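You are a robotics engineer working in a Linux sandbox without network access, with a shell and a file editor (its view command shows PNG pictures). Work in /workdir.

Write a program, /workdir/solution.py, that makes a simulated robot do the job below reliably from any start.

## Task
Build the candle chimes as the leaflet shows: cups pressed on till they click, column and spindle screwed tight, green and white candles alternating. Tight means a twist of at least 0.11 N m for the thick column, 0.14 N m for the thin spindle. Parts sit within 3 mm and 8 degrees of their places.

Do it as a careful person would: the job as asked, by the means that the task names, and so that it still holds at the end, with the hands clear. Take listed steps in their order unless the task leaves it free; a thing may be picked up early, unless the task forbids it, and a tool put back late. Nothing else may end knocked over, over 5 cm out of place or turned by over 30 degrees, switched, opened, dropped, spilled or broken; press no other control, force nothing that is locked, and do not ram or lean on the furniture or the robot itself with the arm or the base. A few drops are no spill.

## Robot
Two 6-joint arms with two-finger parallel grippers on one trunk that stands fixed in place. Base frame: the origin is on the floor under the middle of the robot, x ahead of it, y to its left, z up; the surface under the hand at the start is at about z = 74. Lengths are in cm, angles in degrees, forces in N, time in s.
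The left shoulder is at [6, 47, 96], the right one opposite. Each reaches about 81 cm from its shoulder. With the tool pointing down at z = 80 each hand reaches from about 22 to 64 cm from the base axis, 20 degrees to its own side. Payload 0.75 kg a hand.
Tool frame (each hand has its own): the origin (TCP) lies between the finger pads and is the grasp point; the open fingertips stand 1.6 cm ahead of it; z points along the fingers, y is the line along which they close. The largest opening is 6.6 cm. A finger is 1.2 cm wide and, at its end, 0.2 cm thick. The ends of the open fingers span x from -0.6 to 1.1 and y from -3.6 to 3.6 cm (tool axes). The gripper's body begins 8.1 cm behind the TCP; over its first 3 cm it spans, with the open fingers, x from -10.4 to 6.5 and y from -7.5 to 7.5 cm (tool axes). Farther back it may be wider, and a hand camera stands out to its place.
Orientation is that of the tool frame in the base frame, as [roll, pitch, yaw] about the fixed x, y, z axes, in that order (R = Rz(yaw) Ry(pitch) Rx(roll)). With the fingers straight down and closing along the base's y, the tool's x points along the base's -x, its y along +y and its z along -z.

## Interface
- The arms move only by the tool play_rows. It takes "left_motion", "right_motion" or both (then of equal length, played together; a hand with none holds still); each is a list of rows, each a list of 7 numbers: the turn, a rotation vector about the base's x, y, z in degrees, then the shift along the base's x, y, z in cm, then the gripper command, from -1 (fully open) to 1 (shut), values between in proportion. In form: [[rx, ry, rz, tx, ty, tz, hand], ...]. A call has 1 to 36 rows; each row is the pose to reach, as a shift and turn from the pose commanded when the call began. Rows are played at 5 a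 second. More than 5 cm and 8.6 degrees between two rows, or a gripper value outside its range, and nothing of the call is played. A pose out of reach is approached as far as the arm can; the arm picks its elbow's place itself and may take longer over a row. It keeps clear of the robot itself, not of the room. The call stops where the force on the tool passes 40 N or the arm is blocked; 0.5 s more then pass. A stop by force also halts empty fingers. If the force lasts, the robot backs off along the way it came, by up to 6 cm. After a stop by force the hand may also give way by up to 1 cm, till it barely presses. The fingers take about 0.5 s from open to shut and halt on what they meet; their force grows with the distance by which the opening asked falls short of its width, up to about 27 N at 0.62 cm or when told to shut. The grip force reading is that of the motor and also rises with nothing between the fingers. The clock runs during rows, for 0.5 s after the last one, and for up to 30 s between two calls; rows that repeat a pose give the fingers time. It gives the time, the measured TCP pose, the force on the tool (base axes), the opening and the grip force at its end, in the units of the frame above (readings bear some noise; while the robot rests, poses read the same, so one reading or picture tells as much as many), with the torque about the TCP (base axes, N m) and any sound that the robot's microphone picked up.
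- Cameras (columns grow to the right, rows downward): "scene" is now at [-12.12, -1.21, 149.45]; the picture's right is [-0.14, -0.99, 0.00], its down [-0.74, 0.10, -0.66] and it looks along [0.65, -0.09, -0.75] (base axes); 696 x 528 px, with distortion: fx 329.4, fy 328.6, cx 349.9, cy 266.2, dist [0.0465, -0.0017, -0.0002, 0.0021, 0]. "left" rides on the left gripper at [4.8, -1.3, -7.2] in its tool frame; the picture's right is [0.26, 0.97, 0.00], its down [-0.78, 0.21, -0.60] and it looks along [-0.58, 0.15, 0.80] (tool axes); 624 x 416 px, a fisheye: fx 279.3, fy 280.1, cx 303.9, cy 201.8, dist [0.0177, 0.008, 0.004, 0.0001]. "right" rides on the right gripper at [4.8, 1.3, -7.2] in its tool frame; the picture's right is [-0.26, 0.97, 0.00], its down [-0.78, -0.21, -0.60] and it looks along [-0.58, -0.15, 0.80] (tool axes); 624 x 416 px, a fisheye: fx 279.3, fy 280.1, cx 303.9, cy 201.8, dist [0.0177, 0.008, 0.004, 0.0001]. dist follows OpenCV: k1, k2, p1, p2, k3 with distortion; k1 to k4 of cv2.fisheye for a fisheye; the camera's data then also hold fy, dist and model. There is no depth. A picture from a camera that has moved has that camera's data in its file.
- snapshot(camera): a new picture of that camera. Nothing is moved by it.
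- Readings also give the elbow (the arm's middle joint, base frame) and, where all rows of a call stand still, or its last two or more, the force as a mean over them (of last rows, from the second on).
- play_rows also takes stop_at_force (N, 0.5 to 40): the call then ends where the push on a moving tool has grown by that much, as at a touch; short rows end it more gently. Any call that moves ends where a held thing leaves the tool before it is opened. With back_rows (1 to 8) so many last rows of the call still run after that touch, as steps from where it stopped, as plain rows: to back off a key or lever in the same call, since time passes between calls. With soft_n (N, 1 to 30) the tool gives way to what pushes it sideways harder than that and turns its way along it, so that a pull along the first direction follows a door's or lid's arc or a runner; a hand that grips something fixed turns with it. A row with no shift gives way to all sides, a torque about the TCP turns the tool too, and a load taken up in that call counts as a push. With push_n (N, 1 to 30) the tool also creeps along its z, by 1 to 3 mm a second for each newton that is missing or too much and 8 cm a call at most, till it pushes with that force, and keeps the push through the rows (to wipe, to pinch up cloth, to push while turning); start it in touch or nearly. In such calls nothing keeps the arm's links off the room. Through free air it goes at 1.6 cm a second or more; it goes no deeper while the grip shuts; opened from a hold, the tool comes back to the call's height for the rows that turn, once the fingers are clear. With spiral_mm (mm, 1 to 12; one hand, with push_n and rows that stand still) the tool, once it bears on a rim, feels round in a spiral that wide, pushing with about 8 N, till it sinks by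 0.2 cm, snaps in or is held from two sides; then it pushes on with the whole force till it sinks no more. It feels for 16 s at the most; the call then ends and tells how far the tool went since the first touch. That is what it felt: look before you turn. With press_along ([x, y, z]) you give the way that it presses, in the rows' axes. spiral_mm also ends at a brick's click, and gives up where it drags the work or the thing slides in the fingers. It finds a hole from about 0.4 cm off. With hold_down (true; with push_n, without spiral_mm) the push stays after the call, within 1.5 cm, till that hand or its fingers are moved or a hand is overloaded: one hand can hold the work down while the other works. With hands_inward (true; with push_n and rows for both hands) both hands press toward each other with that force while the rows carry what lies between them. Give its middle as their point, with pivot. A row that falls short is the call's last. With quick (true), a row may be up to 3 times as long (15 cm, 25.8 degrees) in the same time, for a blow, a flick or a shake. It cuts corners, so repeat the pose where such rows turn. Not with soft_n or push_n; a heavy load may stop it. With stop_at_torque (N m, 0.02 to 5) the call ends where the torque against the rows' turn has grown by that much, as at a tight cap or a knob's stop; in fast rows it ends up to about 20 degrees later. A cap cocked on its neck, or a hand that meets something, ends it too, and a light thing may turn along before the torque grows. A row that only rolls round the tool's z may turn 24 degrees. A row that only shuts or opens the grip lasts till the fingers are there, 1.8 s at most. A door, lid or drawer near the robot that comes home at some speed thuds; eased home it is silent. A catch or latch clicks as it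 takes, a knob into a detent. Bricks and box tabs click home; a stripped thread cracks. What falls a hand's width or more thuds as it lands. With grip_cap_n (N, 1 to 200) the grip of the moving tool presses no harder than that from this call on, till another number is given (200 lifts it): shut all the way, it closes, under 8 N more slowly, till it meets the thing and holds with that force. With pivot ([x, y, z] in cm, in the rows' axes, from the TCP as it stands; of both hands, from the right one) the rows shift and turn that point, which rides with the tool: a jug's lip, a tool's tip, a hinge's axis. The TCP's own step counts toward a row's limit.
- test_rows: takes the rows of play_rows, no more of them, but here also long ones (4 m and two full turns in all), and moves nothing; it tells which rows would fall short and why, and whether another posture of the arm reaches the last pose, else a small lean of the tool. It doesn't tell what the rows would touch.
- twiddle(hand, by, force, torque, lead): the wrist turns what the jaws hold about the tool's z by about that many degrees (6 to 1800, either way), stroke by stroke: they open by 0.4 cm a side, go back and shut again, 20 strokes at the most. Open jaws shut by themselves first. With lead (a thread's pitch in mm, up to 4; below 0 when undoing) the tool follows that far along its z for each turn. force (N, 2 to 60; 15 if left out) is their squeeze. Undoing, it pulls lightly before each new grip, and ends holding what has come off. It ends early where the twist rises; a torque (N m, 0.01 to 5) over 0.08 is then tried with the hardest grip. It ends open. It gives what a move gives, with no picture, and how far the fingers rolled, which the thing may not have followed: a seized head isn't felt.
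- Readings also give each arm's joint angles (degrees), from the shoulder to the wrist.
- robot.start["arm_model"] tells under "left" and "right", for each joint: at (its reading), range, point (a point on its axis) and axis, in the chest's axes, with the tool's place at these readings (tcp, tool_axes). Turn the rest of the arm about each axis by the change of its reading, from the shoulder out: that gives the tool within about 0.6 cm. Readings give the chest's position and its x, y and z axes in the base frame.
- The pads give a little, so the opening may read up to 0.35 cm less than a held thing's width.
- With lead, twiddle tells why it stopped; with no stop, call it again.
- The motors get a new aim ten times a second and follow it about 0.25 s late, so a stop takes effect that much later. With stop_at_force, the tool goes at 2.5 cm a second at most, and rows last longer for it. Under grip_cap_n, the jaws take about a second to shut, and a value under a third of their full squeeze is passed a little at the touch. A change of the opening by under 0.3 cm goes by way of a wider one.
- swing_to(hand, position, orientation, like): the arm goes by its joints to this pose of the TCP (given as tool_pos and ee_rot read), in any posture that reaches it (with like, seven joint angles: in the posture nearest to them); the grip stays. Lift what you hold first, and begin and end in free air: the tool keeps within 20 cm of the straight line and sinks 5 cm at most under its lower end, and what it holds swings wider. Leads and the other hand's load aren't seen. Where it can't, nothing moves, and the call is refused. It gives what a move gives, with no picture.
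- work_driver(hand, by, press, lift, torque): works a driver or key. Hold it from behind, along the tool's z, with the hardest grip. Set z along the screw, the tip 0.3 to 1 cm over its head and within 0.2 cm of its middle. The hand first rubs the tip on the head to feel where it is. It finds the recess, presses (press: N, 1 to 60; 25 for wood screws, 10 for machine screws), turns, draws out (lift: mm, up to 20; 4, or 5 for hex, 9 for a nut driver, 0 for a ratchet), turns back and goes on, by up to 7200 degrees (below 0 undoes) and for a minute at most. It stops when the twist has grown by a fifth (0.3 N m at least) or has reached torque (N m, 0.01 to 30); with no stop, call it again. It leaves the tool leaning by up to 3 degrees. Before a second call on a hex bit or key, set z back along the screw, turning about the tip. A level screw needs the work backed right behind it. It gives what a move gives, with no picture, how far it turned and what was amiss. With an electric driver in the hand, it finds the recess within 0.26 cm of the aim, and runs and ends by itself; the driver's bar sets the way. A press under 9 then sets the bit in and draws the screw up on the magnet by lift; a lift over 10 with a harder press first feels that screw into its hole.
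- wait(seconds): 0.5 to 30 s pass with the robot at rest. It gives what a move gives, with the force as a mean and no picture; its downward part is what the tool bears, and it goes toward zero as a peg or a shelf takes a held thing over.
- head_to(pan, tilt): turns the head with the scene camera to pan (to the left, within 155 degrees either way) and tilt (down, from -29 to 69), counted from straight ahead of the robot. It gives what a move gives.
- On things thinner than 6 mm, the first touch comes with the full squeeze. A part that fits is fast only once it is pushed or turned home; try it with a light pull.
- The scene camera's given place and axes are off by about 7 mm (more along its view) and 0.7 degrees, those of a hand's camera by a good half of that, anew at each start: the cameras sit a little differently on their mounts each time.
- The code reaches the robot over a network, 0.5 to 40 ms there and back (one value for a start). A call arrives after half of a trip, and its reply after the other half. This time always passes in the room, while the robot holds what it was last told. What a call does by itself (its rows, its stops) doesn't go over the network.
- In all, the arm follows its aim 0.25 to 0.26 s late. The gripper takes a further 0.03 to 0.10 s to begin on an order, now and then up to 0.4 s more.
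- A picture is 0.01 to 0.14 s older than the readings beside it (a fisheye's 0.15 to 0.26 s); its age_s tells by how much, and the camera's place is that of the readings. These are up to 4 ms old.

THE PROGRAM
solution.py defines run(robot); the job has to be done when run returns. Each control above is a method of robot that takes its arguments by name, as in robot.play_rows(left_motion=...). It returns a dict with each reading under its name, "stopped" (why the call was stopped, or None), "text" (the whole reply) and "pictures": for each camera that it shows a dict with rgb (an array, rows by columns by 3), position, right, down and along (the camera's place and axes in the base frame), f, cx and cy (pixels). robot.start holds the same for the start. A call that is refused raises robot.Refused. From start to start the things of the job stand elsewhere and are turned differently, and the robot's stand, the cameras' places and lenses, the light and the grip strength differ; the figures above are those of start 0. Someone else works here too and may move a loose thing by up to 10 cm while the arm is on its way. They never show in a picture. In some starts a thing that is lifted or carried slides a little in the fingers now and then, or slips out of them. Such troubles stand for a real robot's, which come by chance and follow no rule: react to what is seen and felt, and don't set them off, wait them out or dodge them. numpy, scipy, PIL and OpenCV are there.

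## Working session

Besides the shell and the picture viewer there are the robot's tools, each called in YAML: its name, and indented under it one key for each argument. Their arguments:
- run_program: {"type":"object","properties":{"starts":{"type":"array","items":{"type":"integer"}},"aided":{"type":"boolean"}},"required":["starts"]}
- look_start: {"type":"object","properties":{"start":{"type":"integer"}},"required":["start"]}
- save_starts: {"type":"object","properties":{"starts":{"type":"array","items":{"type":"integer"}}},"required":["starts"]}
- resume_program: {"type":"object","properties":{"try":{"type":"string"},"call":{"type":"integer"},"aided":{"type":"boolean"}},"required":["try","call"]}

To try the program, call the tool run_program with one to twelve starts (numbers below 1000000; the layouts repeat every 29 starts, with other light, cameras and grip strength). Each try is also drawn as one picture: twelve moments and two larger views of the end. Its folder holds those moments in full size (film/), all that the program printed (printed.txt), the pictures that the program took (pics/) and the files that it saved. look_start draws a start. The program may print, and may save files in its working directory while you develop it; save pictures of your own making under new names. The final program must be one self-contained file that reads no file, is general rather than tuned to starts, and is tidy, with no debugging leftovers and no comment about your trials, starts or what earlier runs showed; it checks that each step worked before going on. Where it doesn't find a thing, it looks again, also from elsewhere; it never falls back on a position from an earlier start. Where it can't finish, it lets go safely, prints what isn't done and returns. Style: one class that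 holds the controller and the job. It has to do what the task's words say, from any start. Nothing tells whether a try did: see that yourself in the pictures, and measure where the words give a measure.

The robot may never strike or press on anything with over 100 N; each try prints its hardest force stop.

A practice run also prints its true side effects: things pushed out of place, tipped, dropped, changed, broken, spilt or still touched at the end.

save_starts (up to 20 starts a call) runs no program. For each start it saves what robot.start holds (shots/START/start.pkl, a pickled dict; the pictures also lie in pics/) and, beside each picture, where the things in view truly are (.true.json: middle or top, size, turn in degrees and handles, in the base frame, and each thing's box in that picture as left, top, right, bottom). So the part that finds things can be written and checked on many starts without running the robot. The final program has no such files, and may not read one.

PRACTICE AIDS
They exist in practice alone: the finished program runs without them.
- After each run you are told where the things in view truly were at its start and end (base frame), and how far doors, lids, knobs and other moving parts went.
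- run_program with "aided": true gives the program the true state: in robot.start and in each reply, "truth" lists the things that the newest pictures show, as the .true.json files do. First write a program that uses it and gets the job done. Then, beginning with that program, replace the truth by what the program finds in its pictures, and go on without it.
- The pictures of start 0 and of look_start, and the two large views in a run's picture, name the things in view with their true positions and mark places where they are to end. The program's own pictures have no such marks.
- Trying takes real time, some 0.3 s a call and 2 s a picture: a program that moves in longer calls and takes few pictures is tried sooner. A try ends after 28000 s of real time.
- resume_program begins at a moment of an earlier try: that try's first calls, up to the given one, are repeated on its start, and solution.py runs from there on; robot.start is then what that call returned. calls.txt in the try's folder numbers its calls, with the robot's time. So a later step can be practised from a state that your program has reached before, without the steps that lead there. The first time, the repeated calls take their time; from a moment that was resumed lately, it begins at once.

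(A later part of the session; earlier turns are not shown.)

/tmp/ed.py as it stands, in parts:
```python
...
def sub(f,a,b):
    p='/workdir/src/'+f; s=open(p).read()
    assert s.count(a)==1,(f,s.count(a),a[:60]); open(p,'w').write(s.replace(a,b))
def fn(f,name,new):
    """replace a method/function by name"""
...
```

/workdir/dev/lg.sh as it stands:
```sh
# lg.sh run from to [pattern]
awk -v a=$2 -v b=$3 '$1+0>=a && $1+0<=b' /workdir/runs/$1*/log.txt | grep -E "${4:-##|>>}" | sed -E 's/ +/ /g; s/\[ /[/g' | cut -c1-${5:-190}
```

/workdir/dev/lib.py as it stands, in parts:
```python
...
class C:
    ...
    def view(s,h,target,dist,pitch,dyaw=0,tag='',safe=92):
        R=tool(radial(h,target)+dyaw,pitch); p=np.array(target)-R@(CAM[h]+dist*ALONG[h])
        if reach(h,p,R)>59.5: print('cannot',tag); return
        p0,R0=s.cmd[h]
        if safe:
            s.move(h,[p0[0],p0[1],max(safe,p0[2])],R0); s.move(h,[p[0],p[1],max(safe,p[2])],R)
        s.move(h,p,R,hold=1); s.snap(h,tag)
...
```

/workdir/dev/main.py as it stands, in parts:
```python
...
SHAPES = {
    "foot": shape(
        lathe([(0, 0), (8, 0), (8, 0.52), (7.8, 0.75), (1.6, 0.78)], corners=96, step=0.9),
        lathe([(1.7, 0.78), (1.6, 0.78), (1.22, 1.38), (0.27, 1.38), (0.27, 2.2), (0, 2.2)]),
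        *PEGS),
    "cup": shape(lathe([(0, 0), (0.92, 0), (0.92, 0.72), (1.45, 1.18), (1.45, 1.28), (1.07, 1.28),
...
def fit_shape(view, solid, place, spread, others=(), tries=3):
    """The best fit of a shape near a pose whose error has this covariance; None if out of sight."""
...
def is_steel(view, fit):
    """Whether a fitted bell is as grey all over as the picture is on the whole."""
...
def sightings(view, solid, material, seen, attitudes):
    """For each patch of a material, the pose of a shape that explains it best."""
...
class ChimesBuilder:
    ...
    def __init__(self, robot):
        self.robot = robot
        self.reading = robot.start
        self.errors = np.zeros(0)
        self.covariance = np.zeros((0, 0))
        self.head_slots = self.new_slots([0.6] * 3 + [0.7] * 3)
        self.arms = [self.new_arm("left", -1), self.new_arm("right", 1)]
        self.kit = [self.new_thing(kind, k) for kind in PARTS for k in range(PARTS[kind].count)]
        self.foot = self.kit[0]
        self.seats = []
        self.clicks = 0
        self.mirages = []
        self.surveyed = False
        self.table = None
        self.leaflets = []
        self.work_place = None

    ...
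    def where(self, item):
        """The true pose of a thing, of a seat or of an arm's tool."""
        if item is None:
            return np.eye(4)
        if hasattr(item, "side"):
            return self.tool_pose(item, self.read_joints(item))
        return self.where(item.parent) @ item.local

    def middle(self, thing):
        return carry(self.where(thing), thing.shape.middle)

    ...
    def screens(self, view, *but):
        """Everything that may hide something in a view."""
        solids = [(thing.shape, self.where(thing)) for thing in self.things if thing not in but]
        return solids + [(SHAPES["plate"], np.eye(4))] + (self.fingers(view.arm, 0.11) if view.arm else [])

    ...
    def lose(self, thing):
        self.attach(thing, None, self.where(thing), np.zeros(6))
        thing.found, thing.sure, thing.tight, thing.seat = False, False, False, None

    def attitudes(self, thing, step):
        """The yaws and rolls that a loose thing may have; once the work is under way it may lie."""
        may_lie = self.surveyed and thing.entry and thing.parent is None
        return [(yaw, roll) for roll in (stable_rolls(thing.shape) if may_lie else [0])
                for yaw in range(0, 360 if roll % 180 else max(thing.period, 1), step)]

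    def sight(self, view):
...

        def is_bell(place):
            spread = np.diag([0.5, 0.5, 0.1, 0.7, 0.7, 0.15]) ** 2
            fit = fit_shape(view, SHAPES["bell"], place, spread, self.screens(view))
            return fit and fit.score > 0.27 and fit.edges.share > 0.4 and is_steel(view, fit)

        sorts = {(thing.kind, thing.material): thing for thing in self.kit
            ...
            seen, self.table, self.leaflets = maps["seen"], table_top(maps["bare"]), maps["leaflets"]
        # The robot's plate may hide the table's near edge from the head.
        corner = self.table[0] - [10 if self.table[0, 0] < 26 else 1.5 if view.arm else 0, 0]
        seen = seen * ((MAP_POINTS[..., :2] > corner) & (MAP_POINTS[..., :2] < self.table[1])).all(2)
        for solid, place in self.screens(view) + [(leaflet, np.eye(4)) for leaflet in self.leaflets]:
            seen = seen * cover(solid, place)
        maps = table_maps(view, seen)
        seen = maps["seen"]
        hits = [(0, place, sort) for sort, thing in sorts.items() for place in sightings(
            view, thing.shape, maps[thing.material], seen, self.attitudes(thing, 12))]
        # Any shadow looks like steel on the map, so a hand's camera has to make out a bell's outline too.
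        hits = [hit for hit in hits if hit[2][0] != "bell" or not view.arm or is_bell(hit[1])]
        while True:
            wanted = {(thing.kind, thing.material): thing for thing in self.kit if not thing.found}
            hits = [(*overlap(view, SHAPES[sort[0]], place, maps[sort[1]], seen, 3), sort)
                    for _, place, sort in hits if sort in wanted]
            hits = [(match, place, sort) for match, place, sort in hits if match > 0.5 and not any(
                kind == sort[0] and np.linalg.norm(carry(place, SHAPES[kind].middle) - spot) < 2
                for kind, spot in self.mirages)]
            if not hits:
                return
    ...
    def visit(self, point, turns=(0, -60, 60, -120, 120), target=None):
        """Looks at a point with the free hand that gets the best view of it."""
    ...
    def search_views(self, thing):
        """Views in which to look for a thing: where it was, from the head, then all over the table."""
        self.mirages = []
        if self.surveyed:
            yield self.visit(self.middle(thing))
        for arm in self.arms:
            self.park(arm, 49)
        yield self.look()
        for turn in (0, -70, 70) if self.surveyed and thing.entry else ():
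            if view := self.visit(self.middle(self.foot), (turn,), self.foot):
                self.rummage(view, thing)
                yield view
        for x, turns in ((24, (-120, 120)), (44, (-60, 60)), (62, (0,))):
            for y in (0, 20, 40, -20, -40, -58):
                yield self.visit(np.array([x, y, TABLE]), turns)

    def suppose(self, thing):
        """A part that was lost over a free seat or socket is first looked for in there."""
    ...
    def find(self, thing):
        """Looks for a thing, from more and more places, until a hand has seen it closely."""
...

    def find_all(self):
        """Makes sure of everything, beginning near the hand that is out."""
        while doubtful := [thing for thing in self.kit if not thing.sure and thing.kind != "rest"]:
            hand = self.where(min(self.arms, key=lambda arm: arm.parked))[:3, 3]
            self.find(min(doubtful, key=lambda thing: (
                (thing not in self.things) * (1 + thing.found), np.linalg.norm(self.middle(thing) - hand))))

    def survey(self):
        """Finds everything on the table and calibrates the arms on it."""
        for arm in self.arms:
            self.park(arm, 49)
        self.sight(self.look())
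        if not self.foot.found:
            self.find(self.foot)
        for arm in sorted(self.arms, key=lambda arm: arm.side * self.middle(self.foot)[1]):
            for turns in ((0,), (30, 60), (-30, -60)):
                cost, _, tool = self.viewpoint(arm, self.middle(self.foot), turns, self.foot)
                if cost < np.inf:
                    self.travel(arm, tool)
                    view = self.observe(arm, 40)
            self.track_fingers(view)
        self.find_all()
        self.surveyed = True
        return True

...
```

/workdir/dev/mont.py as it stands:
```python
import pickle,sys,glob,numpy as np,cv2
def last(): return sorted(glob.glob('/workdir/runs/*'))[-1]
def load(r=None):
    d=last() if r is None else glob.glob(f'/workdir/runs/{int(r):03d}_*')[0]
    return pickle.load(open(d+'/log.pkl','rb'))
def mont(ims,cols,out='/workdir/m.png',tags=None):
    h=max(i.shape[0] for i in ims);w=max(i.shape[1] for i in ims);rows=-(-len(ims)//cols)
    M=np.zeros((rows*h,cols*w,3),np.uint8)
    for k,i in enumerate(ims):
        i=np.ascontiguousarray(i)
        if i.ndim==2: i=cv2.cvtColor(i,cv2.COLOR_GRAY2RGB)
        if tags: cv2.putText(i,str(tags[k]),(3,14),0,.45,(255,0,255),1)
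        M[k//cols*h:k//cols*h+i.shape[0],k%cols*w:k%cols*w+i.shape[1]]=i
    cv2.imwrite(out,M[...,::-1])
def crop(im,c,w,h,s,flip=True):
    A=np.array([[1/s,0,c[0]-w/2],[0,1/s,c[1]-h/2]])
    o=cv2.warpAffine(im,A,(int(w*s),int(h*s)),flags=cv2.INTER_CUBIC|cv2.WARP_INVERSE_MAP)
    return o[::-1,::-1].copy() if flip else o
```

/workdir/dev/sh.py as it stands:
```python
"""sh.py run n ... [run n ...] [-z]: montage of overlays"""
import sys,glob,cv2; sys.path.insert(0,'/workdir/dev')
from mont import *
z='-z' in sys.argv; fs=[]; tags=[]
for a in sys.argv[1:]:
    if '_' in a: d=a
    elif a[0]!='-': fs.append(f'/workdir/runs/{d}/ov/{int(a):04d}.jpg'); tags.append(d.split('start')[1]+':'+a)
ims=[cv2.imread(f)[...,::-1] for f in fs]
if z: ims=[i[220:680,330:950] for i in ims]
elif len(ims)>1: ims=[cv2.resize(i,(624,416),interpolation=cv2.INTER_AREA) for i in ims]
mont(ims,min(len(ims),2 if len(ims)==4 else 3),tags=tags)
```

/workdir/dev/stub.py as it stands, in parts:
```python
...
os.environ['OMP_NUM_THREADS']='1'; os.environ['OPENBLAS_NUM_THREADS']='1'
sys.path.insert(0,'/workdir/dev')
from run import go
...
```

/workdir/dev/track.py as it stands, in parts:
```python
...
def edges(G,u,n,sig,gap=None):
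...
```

run_program:
  starts: [110,123,124,125,126,127,128,129,130,131,132,133]
  aided: true

```text
start 110: the program ran to its end; ended at 127 s after 45 calls; force stops 0; side effects: none; picture: runs/052_start110/film.png
truly, at the start (base frame, cm): chimes foot middle [25.4, 19.8, 75.1], turned -27.0 degrees; green chime candle middle [50.0, 38.1, 77.6], turned -81.0 degrees; white chime candle middle [50.8, 33.2, 77.6], turned -81.0 degrees; green chime candle middle [51.6, 28.3, 77.6], turned -81.0 degrees; white chime candle middle [52.4, 23.3, 77.6], turned -81.0 degrees; bell bar middle [27.8, -7.7, 74.9], turned 5.0 degrees; bell middle [22.3, -34.5, 75.3], turned 53.0 degrees; bell middle [31.6, -29.0, 75.3], turned 30.0 degrees; fan wheel middle [49.8, -33.9, 75.7], turned -163.0 degrees; clover striker middle [49.0, -5.2, 79.0], turned -72.0 degrees; clover striker middle [50.7, -11.0, 79.0], turned -72.0 degrees; candle cup middle [27.1, 3.0, 75.4], turned 169.0 degrees; candle cup middle [44.0, 36.6, 75.4], turned 149.0 degrees; candle cup middle [24.8, 41.9, 75.4], turned -96.0 degrees; candle cup middle [42.9, 21.3, 75.4], turned -47.0 degrees; thick column middle [21.9, 35.0, 77.8], turned 45.0 degrees
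truly, at the end (base frame, cm): chimes foot middle [25.4, 19.8, 75.1], turned -27.0 degrees; green chime candle middle [50.0, 38.1, 77.6], turned -81.0 degrees; white chime candle middle [50.8, 33.2, 77.6], turned -81.0 degrees; green chime candle middle [51.6, 28.3, 77.6], turned -81.0 degrees; white chime candle middle [52.4, 23.3, 77.6], turned -81.0 degrees; bell bar middle [27.8, -7.7, 74.9], turned 5.0 degrees; bell middle [22.3, -34.5, 75.3], turned 53.0 degrees; bell middle [31.6, -29.0, 75.3], turned 30.0 degrees; fan wheel middle [49.8, -33.9, 75.7], turned -163.0 degrees; clover striker middle [49.0, -5.2, 79.0], turned -72.0 degrees; clover striker middle [50.7, -11.0, 79.0], turned -72.0 degrees; candle cup middle [27.1, 3.0, 75.4], turned 169.0 degrees; candle cup middle [44.0, 36.6, 75.4], turned 149.0 degrees; candle cup middle [24.8, 41.9, 75.4], turned -96.0 degrees; candle cup middle [42.9, 21.3, 75.4], turned -47.0 degrees; thick column middle [21.9, 35.0, 77.8], turned 45.0 degrees
45:survey [] cpu 18

start 123: the program ran to its end; ended at 262 s after 91 calls; force stops 0; side effects: none; picture: runs/052_start123/film.png
truly, at the start (base frame, cm): chimes foot middle [37.2, 5.0, 75.1], turned -83.0 degrees; green chime candle middle [57.7, 30.4, 77.6], turned -84.0 degrees; white chime candle middle [58.2, 25.4, 77.6], turned -84.0 degrees; green chime candle middle [58.7, 20.5, 77.6], turned -84.0 degrees; white chime candle middle [59.2, 15.5, 77.6], turned -84.0 degrees; bell bar middle [59.5, 1.9, 74.9], turned 68.0 degrees; bell middle [33.6, -34.0, 75.3], turned -4.0 degrees; bell middle [52.3, -2.0, 75.3], turned -123.0 degrees; fan wheel middle [47.0, -31.3, 75.7], turned 156.0 degrees; clover striker middle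 [47.0, -12.0, 79.0], turned -89.0 degrees; clover striker middle [47.0, -18.1, 79.0], turned -89.0 degrees; candle cup middle [49.9, 10.7, 75.4], turned 101.0 degrees; candle cup middle [29.1, 45.0, 75.4], turned 172.0 degrees; candle cup middle [42.8, 19.5, 75.4], turned -133.0 degrees; candle cup middle [41.3, 46.9, 75.4], turned -10.0 degrees; thick column middle [34.5, 41.6, 77.8], turned 10.0 degrees
truly, at the end (base frame, cm): chimes foot middle [37.2, 5.0, 75.1], turned -83.0 degrees; green chime candle middle [57.7, 30.4, 77.6], turned -84.0 degrees; white chime candle middle [58.2, 25.4, 77.6], turned -84.0 degrees; green chime candle middle [58.7, 20.5, 77.6], turned -84.0 degrees; white chime candle middle [59.2, 15.5, 77.6], turned -84.0 degrees; bell bar middle [59.5, 1.9, 74.9], turned 68.0 degrees; bell middle [33.6, -34.0, 75.3], turned -4.0 degrees; bell middle [52.3, -2.0, 75.3], turned -123.0 degrees; fan wheel middle [47.0, -31.3, 75.7], turned 156.0 degrees; clover striker middle [47.0, -12.0, 79.0], turned -89.0 degrees; clover striker middle [47.0, -18.1, 79.0], turned -89.0 degrees; candle cup middle [49.9, 10.7, 75.4], turned 101.0 degrees; candle cup middle [29.1, 45.0, 75.4], turned 172.0 degrees; candle cup middle [42.8, 19.5, 75.4], turned -133.0 degrees; candle cup middle [41.3, 46.9, 75.4], turned -10.0 degrees; thick column middle [34.5, 41.6, 77.8], turned 10.0 degrees
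LIMIT
 [] cpu 33

start 124: the program ran to its end; ended at 84 s after 29 calls; force stops 0; side effects: none; picture: runs/052_start124/film.png
truly, at the start (base frame, cm): chimes foot middle [43.6, -18.9, 75.1], turned -2.0 degrees; green chime candle middle [52.6, 20.0, 77.6], turned -62.0 degrees; white chime candle middle [55.0, 15.6, 77.6], turned -62.0 degrees; green chime candle middle [57.4, 11.2, 77.6], turned -62.0 degrees; white chime candle middle [59.7, 6.8, 77.6], turned -62.0 degrees; bell bar middle [35.1, -53.8, 74.9], turned -140.0 degrees; bell middle [36.7, -34.9, 75.3], turned 87.0 degrees; bell middle [29.2, -25.0, 75.3], turned 96.0 degrees; fan wheel middle [62.6, -57.7, 75.7], turned -95.0 degrees; clover striker middle [61.8, -34.9, 79.0], turned -117.0 degrees; clover striker middle [59.0, -40.3, 79.0], turned -117.0 degrees; candle cup middle [56.4, -16.0, 75.4], turned 78.0 degrees; candle cup middle [37.5, 22.4, 75.4], turned 77.0 degrees; candle cup middle [56.4, -24.1, 75.4], turned -139.0 degrees; candle cup middle [31.6, -5.5, 75.4], turned -59.0 degrees; thick column middle [39.2, -2.2, 77.8], turned 63.0 degrees
truly, at the end (base frame, cm): chimes foot middle [43.6, -18.9, 75.1], turned -2.0 degrees; green chime candle middle [52.6, 20.0, 77.6], turned -62.0 degrees; white chime candle middle [55.0, 15.6, 77.6], turned -62.0 degrees; green chime candle middle [57.4, 11.2, 77.6], turned -62.0 degrees; white chime candle middle [59.7, 6.8, 77.6], turned -62.0 degrees; bell bar middle [35.1, -53.8, 74.9], turned -140.0 degrees; bell middle [36.7, -34.9, 75.3], turned 87.0 degrees; bell middle [29.2, -25.0, 75.3], turned 96.0 degrees; fan wheel middle [62.6, -57.7, 75.7], turned -95.0 degrees; clover striker middle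 [61.8, -34.9, 79.0], turned -117.0 degrees; clover striker middle [59.0, -40.3, 79.0], turned -117.0 degrees; candle cup middle [56.4, -16.0, 75.4], turned 78.0 degrees; candle cup middle [37.5, 22.4, 75.4], turned 77.0 degrees; candle cup middle [56.4, -24.1, 75.4], turned -139.0 degrees; candle cup middle [31.6, -5.5, 75.4], turned -59.0 degrees; thick column middle [39.2, -2.2, 77.8], turned 63.0 degrees
29:survey [] cpu 18

start 125: the program ran to its end; ended at 87 s after 31 calls; force stops 0; side effects: none; picture: runs/052_start125/film.png
truly, at the start (base frame, cm): chimes foot middle [46.4, -7.4, 75.1], turned 83.0 degrees; green chime candle middle [60.2, 29.9, 77.6], turned -122.0 degrees; white chime candle middle [57.6, 25.7, 77.6], turned -122.0 degrees; green chime candle middle [54.9, 21.4, 77.6], turned -122.0 degrees; white chime candle middle [52.3, 17.1, 77.6], turned -122.0 degrees; bell bar middle [66.4, -40.6, 74.9], turned 63.0 degrees; bell middle [59.5, -11.4, 75.3], turned 73.0 degrees; bell middle [33.4, -31.1, 75.3], turned 7.0 degrees; fan wheel middle [47.7, -44.7, 75.7], turned -123.0 degrees; clover striker middle [57.2, -20.4, 79.0], turned -99.0 degrees; clover striker middle [56.2, -26.4, 79.0], turned -99.0 degrees; candle cup middle [41.0, 35.4, 75.4], turned -4.0 degrees; candle cup middle [52.0, 6.1, 75.4], turned -31.0 degrees; candle cup middle [33.9, -4.0, 75.4], turned 159.0 degrees; candle cup middle [53.2, 39.5, 75.4], turned 25.0 degrees; thick column middle [42.9, 15.1, 77.8], turned -98.0 degrees
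truly, at the end (base frame, cm): chimes foot middle [46.4, -7.4, 75.1], turned 83.0 degrees; green chime candle middle [60.2, 29.9, 77.6], turned -122.0 degrees; white chime candle middle [57.6, 25.7, 77.6], turned -122.0 degrees; green chime candle middle [54.9, 21.4, 77.6], turned -122.0 degrees; white chime candle middle [52.3, 17.1, 77.6], turned -122.0 degrees; bell bar middle [66.4, -40.6, 74.9], turned 63.0 degrees; bell middle [59.5, -11.4, 75.3], turned 73.0 degrees; bell middle [33.4, -31.1, 75.3], turned 7.0 degrees; fan wheel middle [47.7, -44.7, 75.7], turned -123.0 degrees; clover striker middle [57.2, -20.4, 79.0], turned -99.0 degrees; clover striker middle [56.2, -26.4, 79.0], turned -99.0 degrees; candle cup middle [41.0, 35.4, 75.4], turned -4.0 degrees; candle cup middle [52.0, 6.1, 75.4], turned -31.0 degrees; candle cup middle [33.9, -4.0, 75.4], turned 159.0 degrees; candle cup middle [53.2, 39.5, 75.4], turned 25.0 degrees; thick column middle [42.9, 15.1, 77.8], turned -98.0 degrees
31:survey [] cpu 15

start 126: the program ran to its end; ended at 87 s after 32 calls; force stops 0; side effects: none; picture: runs/052_start126/film.png
truly, at the start (base frame, cm): chimes foot middle [45.7, -8.5, 75.1], turned -146.0 degrees; green chime candle middle [56.0, 23.6, 77.6], turned -106.0 degrees; white chime candle middle [54.6, 18.8, 77.6], turned -106.0 degrees; green chime candle middle [53.2, 14.0, 77.6], turned -106.0 degrees; white chime candle middle [51.8, 9.2, 77.6], turned -106.0 degrees; bell bar middle [27.1, -33.1, 74.9], turned -167.0 degrees; bell middle [30.3, -16.2, 75.3], turned -97.0 degrees; bell middle [27.7, -24.4, 75.3], turned -1.0 degrees; fan wheel middle [27.4, -48.9, 75.7], turned -127.0 degrees; clover striker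 middle [50.3, -25.0, 79.0], turned -116.0 degrees; clover striker middle [47.6, -30.4, 79.0], turned -116.0 degrees; candle cup middle [28.6, 27.6, 75.4], turned -17.0 degrees; candle cup middle [23.6, -4.9, 75.4], turned -180.0 degrees; candle cup middle [64.4, 29.5, 75.4], turned -36.0 degrees; candle cup middle [27.8, 11.0, 75.4], turned -140.0 degrees; thick column middle [45.7, 6.1, 77.8], turned -19.0 degrees
truly, at the end (base frame, cm): chimes foot middle [45.7, -8.5, 75.1], turned -146.0 degrees; green chime candle middle [56.0, 23.6, 77.6], turned -106.0 degrees; white chime candle middle [54.6, 18.8, 77.6], turned -106.0 degrees; green chime candle middle [53.2, 14.0, 77.6], turned -106.0 degrees; white chime candle middle [51.8, 9.2, 77.6], turned -106.0 degrees; bell bar middle [27.1, -33.1, 74.9], turned -167.0 degrees; bell middle [30.3, -16.2, 75.3], turned -97.0 degrees; bell middle [27.7, -24.4, 75.3], turned -1.0 degrees; fan wheel middle [27.4, -48.9, 75.7], turned -127.0 degrees; clover striker middle [50.3, -25.0, 79.0], turned -116.0 degrees; clover striker middle [47.6, -30.4, 79.0], turned -116.0 degrees; candle cup middle [28.6, 27.6, 75.4], turned -17.0 degrees; candle cup middle [23.6, -4.9, 75.4], turned -180.0 degrees; candle cup middle [64.4, 29.5, 75.4], turned -36.0 degrees; candle cup middle [27.8, 11.0, 75.4], turned -140.0 degrees; thick column middle [45.7, 6.1, 77.8], turned -19.0 degrees
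32:survey [] cpu 18

start 127: the program ran to its end; ended at 72 s after 25 calls; force stops 0; side effects: none; picture: runs/052_start127/film.png
truly, at the start (base frame, cm): chimes foot middle [45.1, -4.8, 75.1], turned -81.0 degrees; green chime candle middle [44.0, 36.3, 77.6], turned -73.0 degrees; white chime candle middle [45.4, 31.5, 77.6], turned -73.0 degrees; green chime candle middle [46.9, 26.7, 77.6], turned -73.0 degrees; white chime candle middle [48.3, 22.0, 77.6], turned -73.0 degrees; bell bar middle [22.1, -34.7, 74.9], turned 86.0 degrees; bell middle [30.8, 0.2, 75.3], turned -106.0 degrees; bell middle [27.8, -6.5, 75.3], turned 176.0 degrees; fan wheel middle [50.0, -43.9, 75.7], turned 14.0 degrees; clover striker middle [48.3, -21.0, 79.0], turned -84.0 degrees; clover striker middle [48.9, -27.1, 79.0], turned -84.0 degrees; candle cup middle [30.9, 7.8, 75.4], turned -69.0 degrees; candle cup middle [38.5, 8.4, 75.4], turned 150.0 degrees; candle cup middle [60.2, 11.5, 75.4], turned 171.0 degrees; candle cup middle [30.1, 27.6, 75.4], turned -78.0 degrees; thick column middle [33.0, 15.5, 77.8], turned -146.0 degrees
truly, at the end (base frame, cm): chimes foot middle [45.1, -4.8, 75.1], turned -81.0 degrees; green chime candle middle [44.0, 36.3, 77.6], turned -73.0 degrees; white chime candle middle [45.4, 31.5, 77.6], turned -73.0 degrees; green chime candle middle [46.9, 26.7, 77.6], turned -73.0 degrees; white chime candle middle [48.3, 22.0, 77.6], turned -73.0 degrees; bell bar middle [22.1, -34.7, 74.9], turned 86.0 degrees; bell middle [30.8, 0.2, 75.3], turned -106.0 degrees; bell middle [27.8, -6.5, 75.3], turned 176.0 degrees; fan wheel middle [50.0, -43.9, 75.7], turned 14.0 degrees; clover striker middle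 [48.3, -21.0, 79.0], turned -84.0 degrees; clover striker middle [48.9, -27.1, 79.0], turned -84.0 degrees; candle cup middle [30.9, 7.8, 75.4], turned -69.0 degrees; candle cup middle [38.5, 8.4, 75.4], turned 150.0 degrees; candle cup middle [60.2, 11.5, 75.4], turned 171.0 degrees; candle cup middle [30.1, 27.6, 75.4], turned -78.0 degrees; thick column middle [33.0, 15.5, 77.8], turned -146.0 degrees
25:survey [] cpu 14

start 128: the program ran to its end; ended at 85 s after 29 calls; force stops 0; side effects: none; picture: runs/052_start128/film.png
truly, at the start (base frame, cm): chimes foot middle [49.3, -10.8, 75.1], turned -78.0 degrees; green chime candle middle [57.7, 17.6, 77.6], turned -66.0 degrees; white chime candle middle [59.7, 13.1, 77.6], turned -66.0 degrees; green chime candle middle [61.7, 8.5, 77.6], turned -66.0 degrees; white chime candle middle [63.7, 3.9, 77.6], turned -66.0 degrees; bell bar middle [34.3, -23.8, 74.9], turned 172.0 degrees; bell middle [44.4, -34.9, 75.3], turned -52.0 degrees; bell middle [30.6, -31.7, 75.3], turned 153.0 degrees; fan wheel middle [50.3, -48.6, 75.7], turned -102.0 degrees; clover striker middle [61.3, -27.2, 79.0], turned -128.0 degrees; clover striker middle [57.5, -31.9, 79.0], turned -128.0 degrees; candle cup middle [29.7, -13.4, 75.4], turned -126.0 degrees; candle cup middle [49.2, 4.7, 75.4], turned -3.0 degrees; candle cup middle [44.7, 21.9, 75.4], turned 32.0 degrees; candle cup middle [60.9, 28.2, 75.4], turned -5.0 degrees; thick column middle [39.4, 11.0, 77.8], turned 132.0 degrees
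truly, at the end (base frame, cm): chimes foot middle [49.3, -10.8, 75.1], turned -78.0 degrees; green chime candle middle [57.7, 17.6, 77.6], turned -66.0 degrees; white chime candle middle [59.7, 13.1, 77.6], turned -66.0 degrees; green chime candle middle [61.7, 8.5, 77.6], turned -66.0 degrees; white chime candle middle [63.7, 3.9, 77.6], turned -66.0 degrees; bell bar middle [34.3, -23.8, 74.9], turned 172.0 degrees; bell middle [44.4, -34.9, 75.3], turned -52.0 degrees; bell middle [30.6, -31.7, 75.3], turned 153.0 degrees; fan wheel middle [50.3, -48.6, 75.7], turned -102.0 degrees; clover striker middle [61.3, -27.2, 79.0], turned -128.0 degrees; clover striker middle [57.5, -31.9, 79.0], turned -128.0 degrees; candle cup middle [29.7, -13.4, 75.4], turned -126.0 degrees; candle cup middle [49.2, 4.7, 75.4], turned -3.0 degrees; candle cup middle [44.7, 21.9, 75.4], turned 32.0 degrees; candle cup middle [60.9, 28.2, 75.4], turned -5.0 degrees; thick column middle [39.4, 11.0, 77.8], turned 132.0 degrees
29:survey [] cpu 17

start 129: the program ran to its end; ended at 79 s after 28 calls; force stops 0; side effects: none; picture: runs/052_start129/film.png
truly, at the start (base frame, cm): chimes foot middle [54.2, -5.2, 75.1], turned 17.0 degrees; green chime candle middle [56.9, 31.2, 77.6], turned -93.0 degrees; white chime candle middle [56.6, 26.2, 77.6], turned -93.0 degrees; green chime candle middle [56.4, 21.2, 77.6], turned -93.0 degrees; white chime candle middle [56.2, 16.2, 77.6], turned -93.0 degrees; bell bar middle [31.0, -6.6, 74.9], turned -100.0 degrees; bell middle [58.2, -18.8, 75.3], turned 3.0 degrees; bell middle [37.4, -33.0, 75.3], turned 18.0 degrees; fan wheel middle [42.8, -49.3, 75.7], turned -102.0 degrees; clover striker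 middle [55.6, -29.3, 79.0], turned -102.0 degrees; clover striker middle [54.3, -35.2, 79.0], turned -102.0 degrees; candle cup middle [37.3, -11.2, 75.4], turned 127.0 degrees; candle cup middle [43.8, 13.0, 75.4], turned -81.0 degrees; candle cup middle [37.2, 27.7, 75.4], turned 138.0 degrees; candle cup middle [40.6, -4.6, 75.4], turned 91.0 degrees; thick column middle [38.4, 19.7, 77.8], turned 125.0 degrees
truly, at the end (base frame, cm): chimes foot middle [54.2, -5.2, 75.1], turned 17.0 degrees; green chime candle middle [56.9, 31.2, 77.6], turned -93.0 degrees; white chime candle middle [56.6, 26.2, 77.6], turned -93.0 degrees; green chime candle middle [56.4, 21.2, 77.6], turned -93.0 degrees; white chime candle middle [56.2, 16.2, 77.6], turned -93.0 degrees; bell bar middle [31.0, -6.6, 74.9], turned -100.0 degrees; bell middle [58.2, -18.8, 75.3], turned 3.0 degrees; bell middle [37.4, -33.0, 75.3], turned 18.0 degrees; fan wheel middle [42.8, -49.3, 75.7], turned -102.0 degrees; clover striker middle [55.6, -29.3, 79.0], turned -102.0 degrees; clover striker middle [54.3, -35.2, 79.0], turned -102.0 degrees; candle cup middle [37.3, -11.2, 75.4], turned 127.0 degrees; candle cup middle [43.8, 13.0, 75.4], turned -81.0 degrees; candle cup middle [37.2, 27.7, 75.4], turned 138.0 degrees; candle cup middle [40.6, -4.6, 75.4], turned 91.0 degrees; thick column middle [38.4, 19.7, 77.8], turned 125.0 degrees
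28:survey [] cpu 14

start 130: the program ran to its end; ended at 91 s after 31 calls; force stops 0; side effects: none; picture: runs/052_start130/film.png
truly, at the start (base frame, cm): chimes foot middle [45.1, -2.2, 75.1], turned -164.0 degrees; green chime candle middle [60.0, 34.4, 77.6], turned -105.0 degrees; white chime candle middle [58.7, 29.6, 77.6], turned -105.0 degrees; green chime candle middle [57.4, 24.8, 77.6], turned -105.0 degrees; white chime candle middle [56.1, 19.9, 77.6], turned -105.0 degrees; bell bar middle [33.3, -26.3, 75.6], turned -154.0 degrees; bell middle [30.7, -18.5, 75.3], turned -116.0 degrees; bell middle [30.4, -7.4, 75.3], turned -126.0 degrees; fan wheel middle [63.7, -39.7, 75.7], turned -96.0 degrees; clover striker middle [54.5, -20.5, 79.0], turned -80.0 degrees; clover striker middle [55.5, -26.5, 79.0], turned -80.0 degrees; candle cup middle [37.4, 15.9, 75.4], turned 175.0 degrees; candle cup middle [58.8, -1.8, 75.4], turned -74.0 degrees; candle cup middle [40.3, 28.3, 75.4], turned 67.0 degrees; candle cup middle [30.1, 33.5, 75.4], turned -73.0 degrees; thick column middle [49.3, 33.2, 77.8], turned -109.0 degrees
truly, at the end (base frame, cm): chimes foot middle [45.1, -2.2, 75.1], turned -164.0 degrees; green chime candle middle [60.0, 34.4, 77.6], turned -105.0 degrees; white chime candle middle [58.7, 29.6, 77.6], turned -105.0 degrees; green chime candle middle [57.4, 24.8, 77.6], turned -105.0 degrees; white chime candle middle [56.1, 19.9, 77.6], turned -105.0 degrees; bell bar middle [33.3, -26.3, 75.6], turned -154.0 degrees; bell middle [30.7, -18.5, 75.3], turned -116.0 degrees; bell middle [30.4, -7.4, 75.3], turned -126.0 degrees; fan wheel middle [63.7, -39.7, 75.7], turned -96.0 degrees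; clover striker middle [54.5, -20.5, 79.0], turned -80.0 degrees; clover striker middle [55.5, -26.5, 79.0], turned -80.0 degrees; candle cup middle [37.4, 15.9, 75.4], turned 175.0 degrees; candle cup middle [58.8, -1.8, 75.4], turned -74.0 degrees; candle cup middle [40.3, 28.3, 75.4], turned 67.0 degrees; candle cup middle [30.1, 33.5, 75.4], turned -73.0 degrees; thick column middle [49.3, 33.2, 77.8], turned -109.0 degrees
31:survey [] cpu 16

start 131: the program ran to its end; ended at 79 s after 27 calls; force stops 0; side effects: none; picture: runs/052_start131/film.png
truly, at the start (base frame, cm): chimes foot middle [50.7, -1.3, 75.1], turned -18.0 degrees; green chime candle middle [53.3, 29.9, 77.6], turned -80.0 degrees; white chime candle middle [54.2, 25.0, 77.6], turned -80.0 degrees; green chime candle middle [55.1, 20.1, 77.6], turned -80.0 degrees; white chime candle middle [56.0, 15.2, 77.6], turned -80.0 degrees; bell bar middle [45.5, -43.8, 74.9], turned -113.0 degrees; bell middle [30.4, -21.4, 75.3], turned 152.0 degrees; bell middle [55.8, -37.5, 75.3], turned -14.0 degrees; fan wheel middle [32.4, -43.5, 75.7], turned 177.0 degrees; clover striker middle [46.4, -17.1, 79.0], turned -73.0 degrees; clover striker middle [48.1, -22.9, 79.0], turned -73.0 degrees; candle cup middle [30.0, -27.8, 75.4], turned -110.0 degrees; candle cup middle [37.3, 17.5, 75.4], turned 177.0 degrees; candle cup middle [31.0, -2.8, 75.4], turned 177.0 degrees; candle cup middle [33.8, 25.5, 75.4], turned 62.0 degrees; thick column middle [37.2, 7.6, 77.8], turned -29.0 degrees
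truly, at the end (base frame, cm): chimes foot middle [50.7, -1.3, 75.1], turned -18.0 degrees; green chime candle middle [53.3, 29.9, 77.6], turned -80.0 degrees; white chime candle middle [54.2, 25.0, 77.6], turned -80.0 degrees; green chime candle middle [55.1, 20.1, 77.6], turned -80.0 degrees; white chime candle middle [56.0, 15.2, 77.6], turned -80.0 degrees; bell bar middle [45.5, -43.8, 74.9], turned -113.0 degrees; bell middle [30.4, -21.4, 75.3], turned 152.0 degrees; bell middle [55.8, -37.5, 75.3], turned -14.0 degrees; fan wheel middle [32.4, -43.5, 75.7], turned 177.0 degrees; clover striker middle [46.4, -17.1, 79.0], turned -73.0 degrees; clover striker middle [48.1, -22.9, 79.0], turned -73.0 degrees; candle cup middle [30.0, -27.8, 75.4], turned -110.0 degrees; candle cup middle [37.3, 17.5, 75.4], turned 177.0 degrees; candle cup middle [31.0, -2.8, 75.4], turned 177.0 degrees; candle cup middle [33.8, 25.5, 75.4], turned 62.0 degrees; thick column middle [37.2, 7.6, 77.8], turned -29.0 degrees
27:survey [] cpu 16

start 132: the program ran to its end; ended at 86 s after 29 calls; force stops 0; side effects: none; picture: runs/052_start132/film.png
truly, at the start (base frame, cm): chimes foot middle [37.7, -7.5, 75.1], turned 170.0 degrees; green chime candle middle [62.7, 21.3, 77.6], turned -91.0 degrees; white chime candle middle [62.6, 16.3, 77.6], turned -91.0 degrees; green chime candle middle [62.5, 11.3, 77.6], turned -91.0 degrees; white chime candle middle [62.4, 6.3, 77.6], turned -91.0 degrees; bell bar middle [24.3, -23.1, 74.9], turned -104.0 degrees; bell middle [62.3, -6.9, 75.3], turned 38.0 degrees; bell middle [33.9, -31.8, 75.3], turned -130.0 degrees; fan wheel middle [54.8, -52.1, 75.7], turned 128.0 degrees; clover striker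 middle [49.7, -29.2, 79.0], turned -58.0 degrees; clover striker middle [52.9, -34.4, 79.0], turned -58.0 degrees; candle cup middle [33.9, 7.6, 75.4], turned -13.0 degrees; candle cup middle [34.7, 19.0, 75.4], turned 56.0 degrees; candle cup middle [48.1, 25.8, 75.4], turned -26.0 degrees; candle cup middle [47.7, 11.9, 75.4], turned -54.0 degrees; thick column middle [42.9, 34.3, 77.8], turned -114.0 degrees
truly, at the end (base frame, cm): chimes foot middle [37.7, -7.5, 75.1], turned 170.0 degrees; green chime candle middle [62.7, 21.3, 77.6], turned -91.0 degrees; white chime candle middle [62.6, 16.3, 77.6], turned -91.0 degrees; green chime candle middle [62.5, 11.3, 77.6], turned -91.0 degrees; white chime candle middle [62.4, 6.3, 77.6], turned -91.0 degrees; bell bar middle [24.3, -23.1, 74.9], turned -104.0 degrees; bell middle [62.3, -6.9, 75.3], turned 38.0 degrees; bell middle [33.9, -31.8, 75.3], turned -130.0 degrees; fan wheel middle [54.8, -52.1, 75.7], turned 128.0 degrees; clover striker middle [49.7, -29.2, 79.0], turned -58.0 degrees; clover striker middle [52.9, -34.4, 79.0], turned -58.0 degrees; candle cup middle [33.9, 7.6, 75.4], turned -13.0 degrees; candle cup middle [34.7, 19.0, 75.4], turned 56.0 degrees; candle cup middle [48.1, 25.8, 75.4], turned -26.0 degrees; candle cup middle [47.7, 11.9, 75.4], turned -54.0 degrees; thick column middle [42.9, 34.3, 77.8], turned -114.0 degrees
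29:survey [] cpu 15

start 133: the program ran to its end; ended at 91 s after 31 calls; force stops 0; side effects: none; picture: runs/052_start133/film.png
truly, at the start (base frame, cm): chimes foot middle [43.4, -4.6, 75.1], turned -98.0 degrees; green chime candle middle [48.5, 33.7, 77.6], turned -112.0 degrees; white chime candle middle [46.7, 29.1, 77.6], turned -112.0 degrees; green chime candle middle [44.8, 24.5, 77.6], turned -112.0 degrees; white chime candle middle [43.0, 19.8, 77.6], turned -112.0 degrees; bell bar middle [31.1, -35.9, 74.9], turned 103.0 degrees; bell middle [45.9, -31.4, 75.3], turned -83.0 degrees; bell middle [58.1, -6.6, 75.3], turned -127.0 degrees; fan wheel middle [45.9, -51.0, 75.7], turned 174.0 degrees; clover striker middle [51.4, -18.7, 79.0], turned -75.0 degrees; clover striker middle [52.9, -24.6, 79.0], turned -75.0 degrees; candle cup middle [26.6, -9.9, 75.4], turned 107.0 degrees; candle cup middle [57.1, 0.3, 75.4], turned -152.0 degrees; candle cup middle [24.7, 17.8, 75.4], turned 126.0 degrees; candle cup middle [33.6, 11.7, 75.4], turned 38.0 degrees; thick column middle [54.5, 35.1, 77.8], turned -167.0 degrees
truly, at the end (base frame, cm): chimes foot middle [43.4, -4.6, 75.1], turned -98.0 degrees; green chime candle middle [48.5, 33.7, 77.6], turned -112.0 degrees; white chime candle middle [46.7, 29.1, 77.6], turned -112.0 degrees; green chime candle middle [44.8, 24.5, 77.6], turned -112.0 degrees; white chime candle middle [43.0, 19.8, 77.6], turned -112.0 degrees; bell bar middle [31.1, -35.9, 74.9], turned 103.0 degrees; bell middle [45.9, -31.4, 75.3], turned -83.0 degrees; bell middle [58.1, -6.6, 75.3], turned -127.0 degrees; fan wheel middle [45.9, -51.0, 75.7], turned 174.0 degrees; clover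 striker middle [51.4, -18.7, 79.0], turned -75.0 degrees; clover striker middle [52.9, -24.6, 79.0], turned -75.0 degrees; candle cup middle [26.6, -9.9, 75.4], turned 107.0 degrees; candle cup middle [57.1, 0.3, 75.4], turned -152.0 degrees; candle cup middle [24.7, 17.8, 75.4], turned 126.0 degrees; candle cup middle [33.6, 11.7, 75.4], turned 38.0 degrees; thick column middle [54.5, 35.1, 77.8], turned -167.0 degrees
31:survey [] cpu 17
```

```bash
cd /workdir; export OMP_NUM_THREADS=1; sh dev/lg.sh 052_start123 0 100 '##|BAD' 230 | grep -v 'sight [01]s t=' | head -40
```

```text
5 ## sight 4s foot[38. 3.]0 cup[60. 4.]0 cup[50. 9.]0 cup[29. 42.]0 cup[43. 18.]0 bar[38. 42.]0 spindle[25. -14.]0 bell[34. -35.]0 bell[52. -4.]0 candle[57. 28.]0 candle[59. 14.]0 candle[59. 19.]0 candle[58. 23.]0 wheel[47. -32.]0
7 ## sight 0s column[20. -13.]0 t=26
9 fit BAD sc 0.33 sur 2.0 vis 0.66 d 35 [0.35 -0.14 0.44 0.09 0.12 0.05] striker 2 est [47.04 -12.79 79.02] yaw 91.1 lean 0.4 | true [47.0, -12.0, 79.0] -89.0 1
16 fit BAD sc 0.39 sur 0.9 vis 0.11 d 41 [0.04 -0.04 0.04 -0.11 0. 0.03] candle 3 est [58.82 20.24 77.6 ] yaw 96.4 lean 0.0 | true [58.7, 20.5, 77.6] -84.0 0
20 fit BAD sc 0.22 sur 0.2 vis 1.00 d 24 [0. 0.04 -0.01 -0.12 0.18 -0.02] column 1 est [20.06 -12.29 77.8 ] yaw 0.0 lean 0.0 | true [34.5, 41.6, 77.8] 10.0 0
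22 fit BAD sc 0.15 sur 3.6 vis 0.86 d 24 [-0.02 0.07 -0. -0.85 -0.48 0.01] column 1 est [20.03 -12.3 77.8 ] yaw 0.0 lean 0.0 | true [34.5, 41.6, 77.8] 10.0 0
22 ## lose column 1 est [20.03 -12.3 77.8 ] yaw 0.0 lean 0.0 | true [34.5, 41.6, 77.8] 10.0 0 t=64
33 ## sight 0s column[19. 13.]0 t=102
36 fit BAD sc 0.27 sur 5.2 vis 0.41 d 24 [0.02 0.03 -0. -1.03 0.51 0.01] column 1 est [19.05 13.06 77.8 ] yaw 0.0 lean 0.0 | true [34.5, 41.6, 77.8] 10.0 0
38 fit BAD sc 0.17 sur 0.5 vis 0.84 d 24 [0.01 0.07 0.01 0.05 -0.32 0.02] column 1 est [19.06 13.05 77.8 ] yaw 0.0 lean 0.0 | true [34.5, 41.6, 77.8] 10.0 0
38 ## lose column 1 est [19.08 13.02 77.8 ] yaw 0.0 lean 0.0 | true [34.5, 41.6, 77.8] 10.0 0 t=109
45 ## sight 0s column[19. -44.]0 t=128
47 fit BAD sc 0.18 sur 7.6 vis 1.00 d 23 [0.02 0.02 -0.01 0.62 1.37 -0.03] column 1 est [19.04 -44.42 77.8 ] yaw 0.0 lean 0.0 | true [34.5, 41.6, 77.8] 10.0 0
49 fit BAD sc 0.12 sur 0.8 vis 0.71 d 27 [0.01 -0.04 -0. -0.44 0.02 -0.01] column 1 est [19.04 -44.42 77.8 ] yaw 0.0 lean 0.0 | true [34.5, 41.6, 77.8] 10.0 0
49 ## lose column 1 est [19.06 -44.41 77.8 ] yaw 0.0 lean 0.0 | true [34.5, 41.6, 77.8] 10.0 0 t=138
51 ## sight 0s column[20. -49.]0 t=142
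53 fit BAD sc 0.29 sur 4.3 vis 0.95 d 24 [0.02 0.14 0.02 -0.95 0.48 0.02] column 1 est [19.87 -49.03 77.8 ] yaw 0.0 lean 0.0 | true [34.5, 41.6, 77.8] 10.0 0
55 fit BAD sc 0.18 sur 5.1 vis 0.81 d 27 [0.01 0.02 -0.02 -1.01 0.55 0. ] column 1 est [19.87 -49.03 77.8 ] yaw 0.0 lean 0.0 | true [34.5, 41.6, 77.8] 10.0 0
55 ## lose column 1 est [19.87 -49.03 77.8 ] yaw 0.0 lean 0.0 | true [34.5, 41.6, 77.8] 10.0 0 t=152
60 ## sight 0s column[58. -3.]0 t=168
62 fit BAD sc 0.12 sur 2.2 vis 1.00 d 27 [-0. -0.02 -0. 0.72 -0.17 -0. ] column 1 est [57.51 -2.51 77.8 ] yaw 0.0 lean 0.0 | true [34.5, 41.6, 77.8] 10.0 0
64 fit BAD sc 0.30 sur 0.1 vis 1.00 d 27 [-0.01 0. -0. 0.16 0.07 0. ] column 1 est [57.51 -2.51 77.8 ] yaw 0.0 lean 0.0 | true [34.5, 41.6, 77.8] 10.0 0
64 ## lose column 1 est [57.51 -2.51 77.8 ] yaw 0.0 lean 0.0 | true [34.5, 41.6, 77.8] 10.0 0 t=175
67 ## sight 0s column[35. 44.]0 t=188
69 fit BAD sc 0.19 sur 2.8 vis 0.81 d 25 [8.58 -6.59 0.53 -0.51 -0.16 0.26] bar 1 est [38.6 44.02 75.4 ] yaw 36.0 lean 0.0 | true [59.5, 1.9, 74.9] 68.0 0
69 fit BAD sc 0.12 sur 3.1 vis 1.00 d 24 [-0. 0.01 0.01 -0.24 -0.91 0.03] column 1 est [34.67 44.41 77.8 ] yaw 0.0 lean 0.0 | true [34.5, 41.6, 77.8] 10.0 0
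71 fit BAD sc 0.23 sur 1.3 vis 1.00 d 25 [-0.59 -0.05 -4.77 0.31 -0.15 0.3 ] bar 1 est [38.6 44.06 75.4 ] yaw 36.0 lean 0.0 | true [59.5, 1.9, 74.9] 68.0 0
71 fit BAD sc 0.13 sur 2.4 vis 1.00 d 24 [0.01 0.01 -0. -0.02 -0.81 -0. ] column 1 est [34.66 44.5 77.8 ] yaw 0.0 lean 0.0 | true [34.5, 41.6, 77.8] 10.0 0
71 ## lose column 1 est [34.67 44.48 77.8 ] yaw 0.0 lean 0.0 | true [34.5, 41.6, 77.8] 10.0 0 t=197
73 fit BAD sc 0.19 sur 4.2 vis 1.00 d 25 [4.38 -9.03 3.1 -0.84 0.18 0.24] bar 1 est [38.61 44.05 75.4 ] yaw 36.0 lean 0.0 | true [59.5, 1.9, 74.9] 68.0 0
82 fit BAD sc 0.08 sur 0.3 vis 1.00 d 28 [-0. -0.01 -0.01 0.12 -0.28 0.07] cup 1 est [59.57 4.87 75.4 ] yaw 0.0 lean 0.0 | true [49.9, 10.7, 75.4] 101.0 0
```

```bash
cd /workdir; export OMP_NUM_THREADS=1; python3 dev/sh.py 052_start123 5 7 36 69 && echo ok
```

```text
ok
```

View /workdir/m.png

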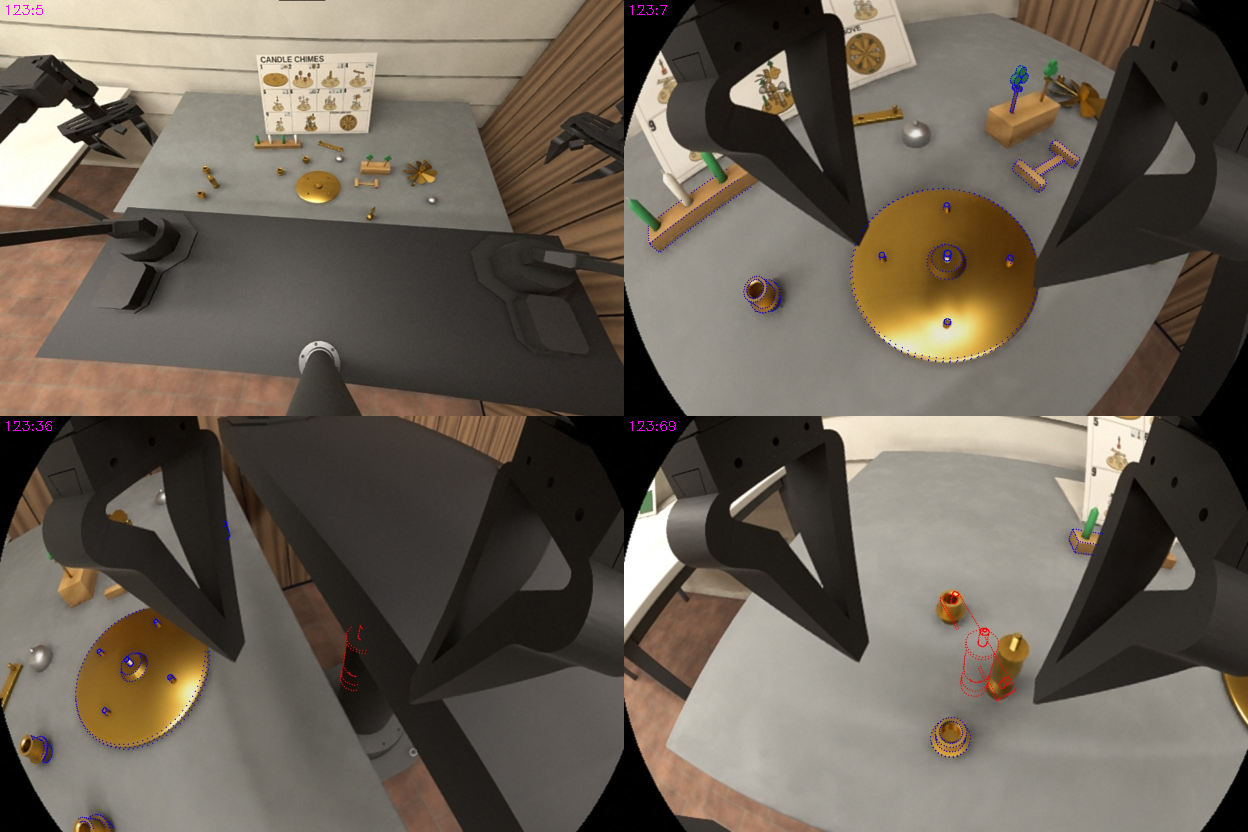

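```bash
cd /workdir; export OMP_NUM_THREADS=1; cp -r src dev/src_052; cat > /tmp/e.py <<'E'
import sys; sys.path.insert(0,'/workdir/dev')
from ed import *
sub('e_find.py','''        def is_bell(place):
            spread = np.diag([0.5, 0.5, 0.1, 0.7, 0.7, 0.15]) ** 2
            fit = fit_shape(view, SHAPES["bell"], place, spread, self.screens(view))
            return fit and fit.score > 0.27 and fit.edges.share > 0.4 and is_steel(view, fit)
''','''        def is_credible(place, kind):
            # Any shadow looks like steel on the map, and the floor by the table may look like brass.
            if not view.arm or kind != "bell" and place[0, 3] > self.table[0, 0] + 1:
                return True
            spread = np.diag([0.5, 0.5, 5, 0.7, 0.7, 0.15]) ** 2
            fit = fit_shape(view, SHAPES[kind], place, spread, self.screens(view))
            outlined = fit and fit.score > 0.27 and fit.edges.share > 0.4
            return outlined and (kind != "bell" or is_steel(view, fit))
''')
sub('e_find.py','''        # Any shadow looks like steel on the map, so a hand's camera has to make out a bell's outline too.
        hits = [hit for hit in hits if hit[2][0] != "bell" or not view.arm or is_bell(hit[1])]
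''','')
sub('e_find.py','''        hits = [(0, place, sort) for sort, thing in sorts.items() for place in sightings(
            view, thing.shape, maps[thing.material], seen, self.attitudes(thing, 12))]
''','''        hits = [(0, place, sort) for sort, thing in sorts.items()
                for place in sightings(view, thing.shape, maps[sort[1]], seen, self.attitudes(thing, 12))
                if is_credible(place, thing.kind)]
''')
sub('e_find.py','''        self.mirages = []
        if self.surveyed:
            yield self.visit''','''        if self.surveyed:
            yield self.visit''')
fn('e_find.py','find','''    def search(self, thing):
        """Looks for a missing thing from more and more places, a step at a time."""
        for _ in range(2):
            yield self.suppose(thing)
            yield from map(self.sight, filter(None, self.search_views(thing)))
            self.mirages = []
        raise LookupError(f"{thing.name} is nowhere to be seen")

    def verify(self, thing, last_place):
        """Looks closely at a sighted thing, and takes the sighting back if it is not there."""
        for turns in ((0, -60, 60, -120, 120), (-35, 35, -95, 95)):
            self.visit(self.middle(thing), turns, thing)
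            if thing.sure:
                return
        self.mirages.append((thing.kind, thing.sighted))
        self.lose(thing)
        thing.local = last_place
''')
fn('e_find.py','find_all','''    def find_all(self):
        """Makes sure of everything, beginning near the hand that is out.

        All sightings are checked before any search, as one thing may have been taken for another.
        """
        def distance(thing):
            hand = self.where(min(self.arms, key=lambda arm: arm.parked))
            return np.linalg.norm(self.middle(thing) - hand[:3, 3])

        self.mirages = []
        searches = {thing.name: self.search(thing) for thing in self.kit}
        last_places = {thing.name: self.where(thing) for thing in self.kit}
        while doubtful := [thing for thing in self.kit if not thing.sure and thing.kind != "rest"]:
            if sighted := [thing for thing in self.things if not thing.sure]:
                thing = min(sighted, key=lambda thing: (thing.kind == "rest", distance(thing)))
                self.verify(thing, last_places[thing.name])
            else:
                next(searches[min(doubtful, key=lambda thing: thing.found).name])
''')
sub('e_find.py','self.find(self.foot)','self.find_all()')
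E
python3 /tmp/e.py; sh dev/build.sh; awk 'length>110' dev/main.py; grep -n "self.find(" dev/*.py | grep -v src; python3 dev/mock.py 7 | tail -3
```

```text
The chimes are built.
7 41s sim 642 calls 462 {'park': 40, 'cross': 221, 'line': 88, 'settle': 68, 'grip': 53, 'x': 22, 'rise': 60, 'roll': 87} fooL0 cupL10 cupL0 cupL10 cupL10 colL0 barR43 spiR0 belR30 belR0 canL20 canL20 canL20 canL20 wheR10 strR30 strR20
```

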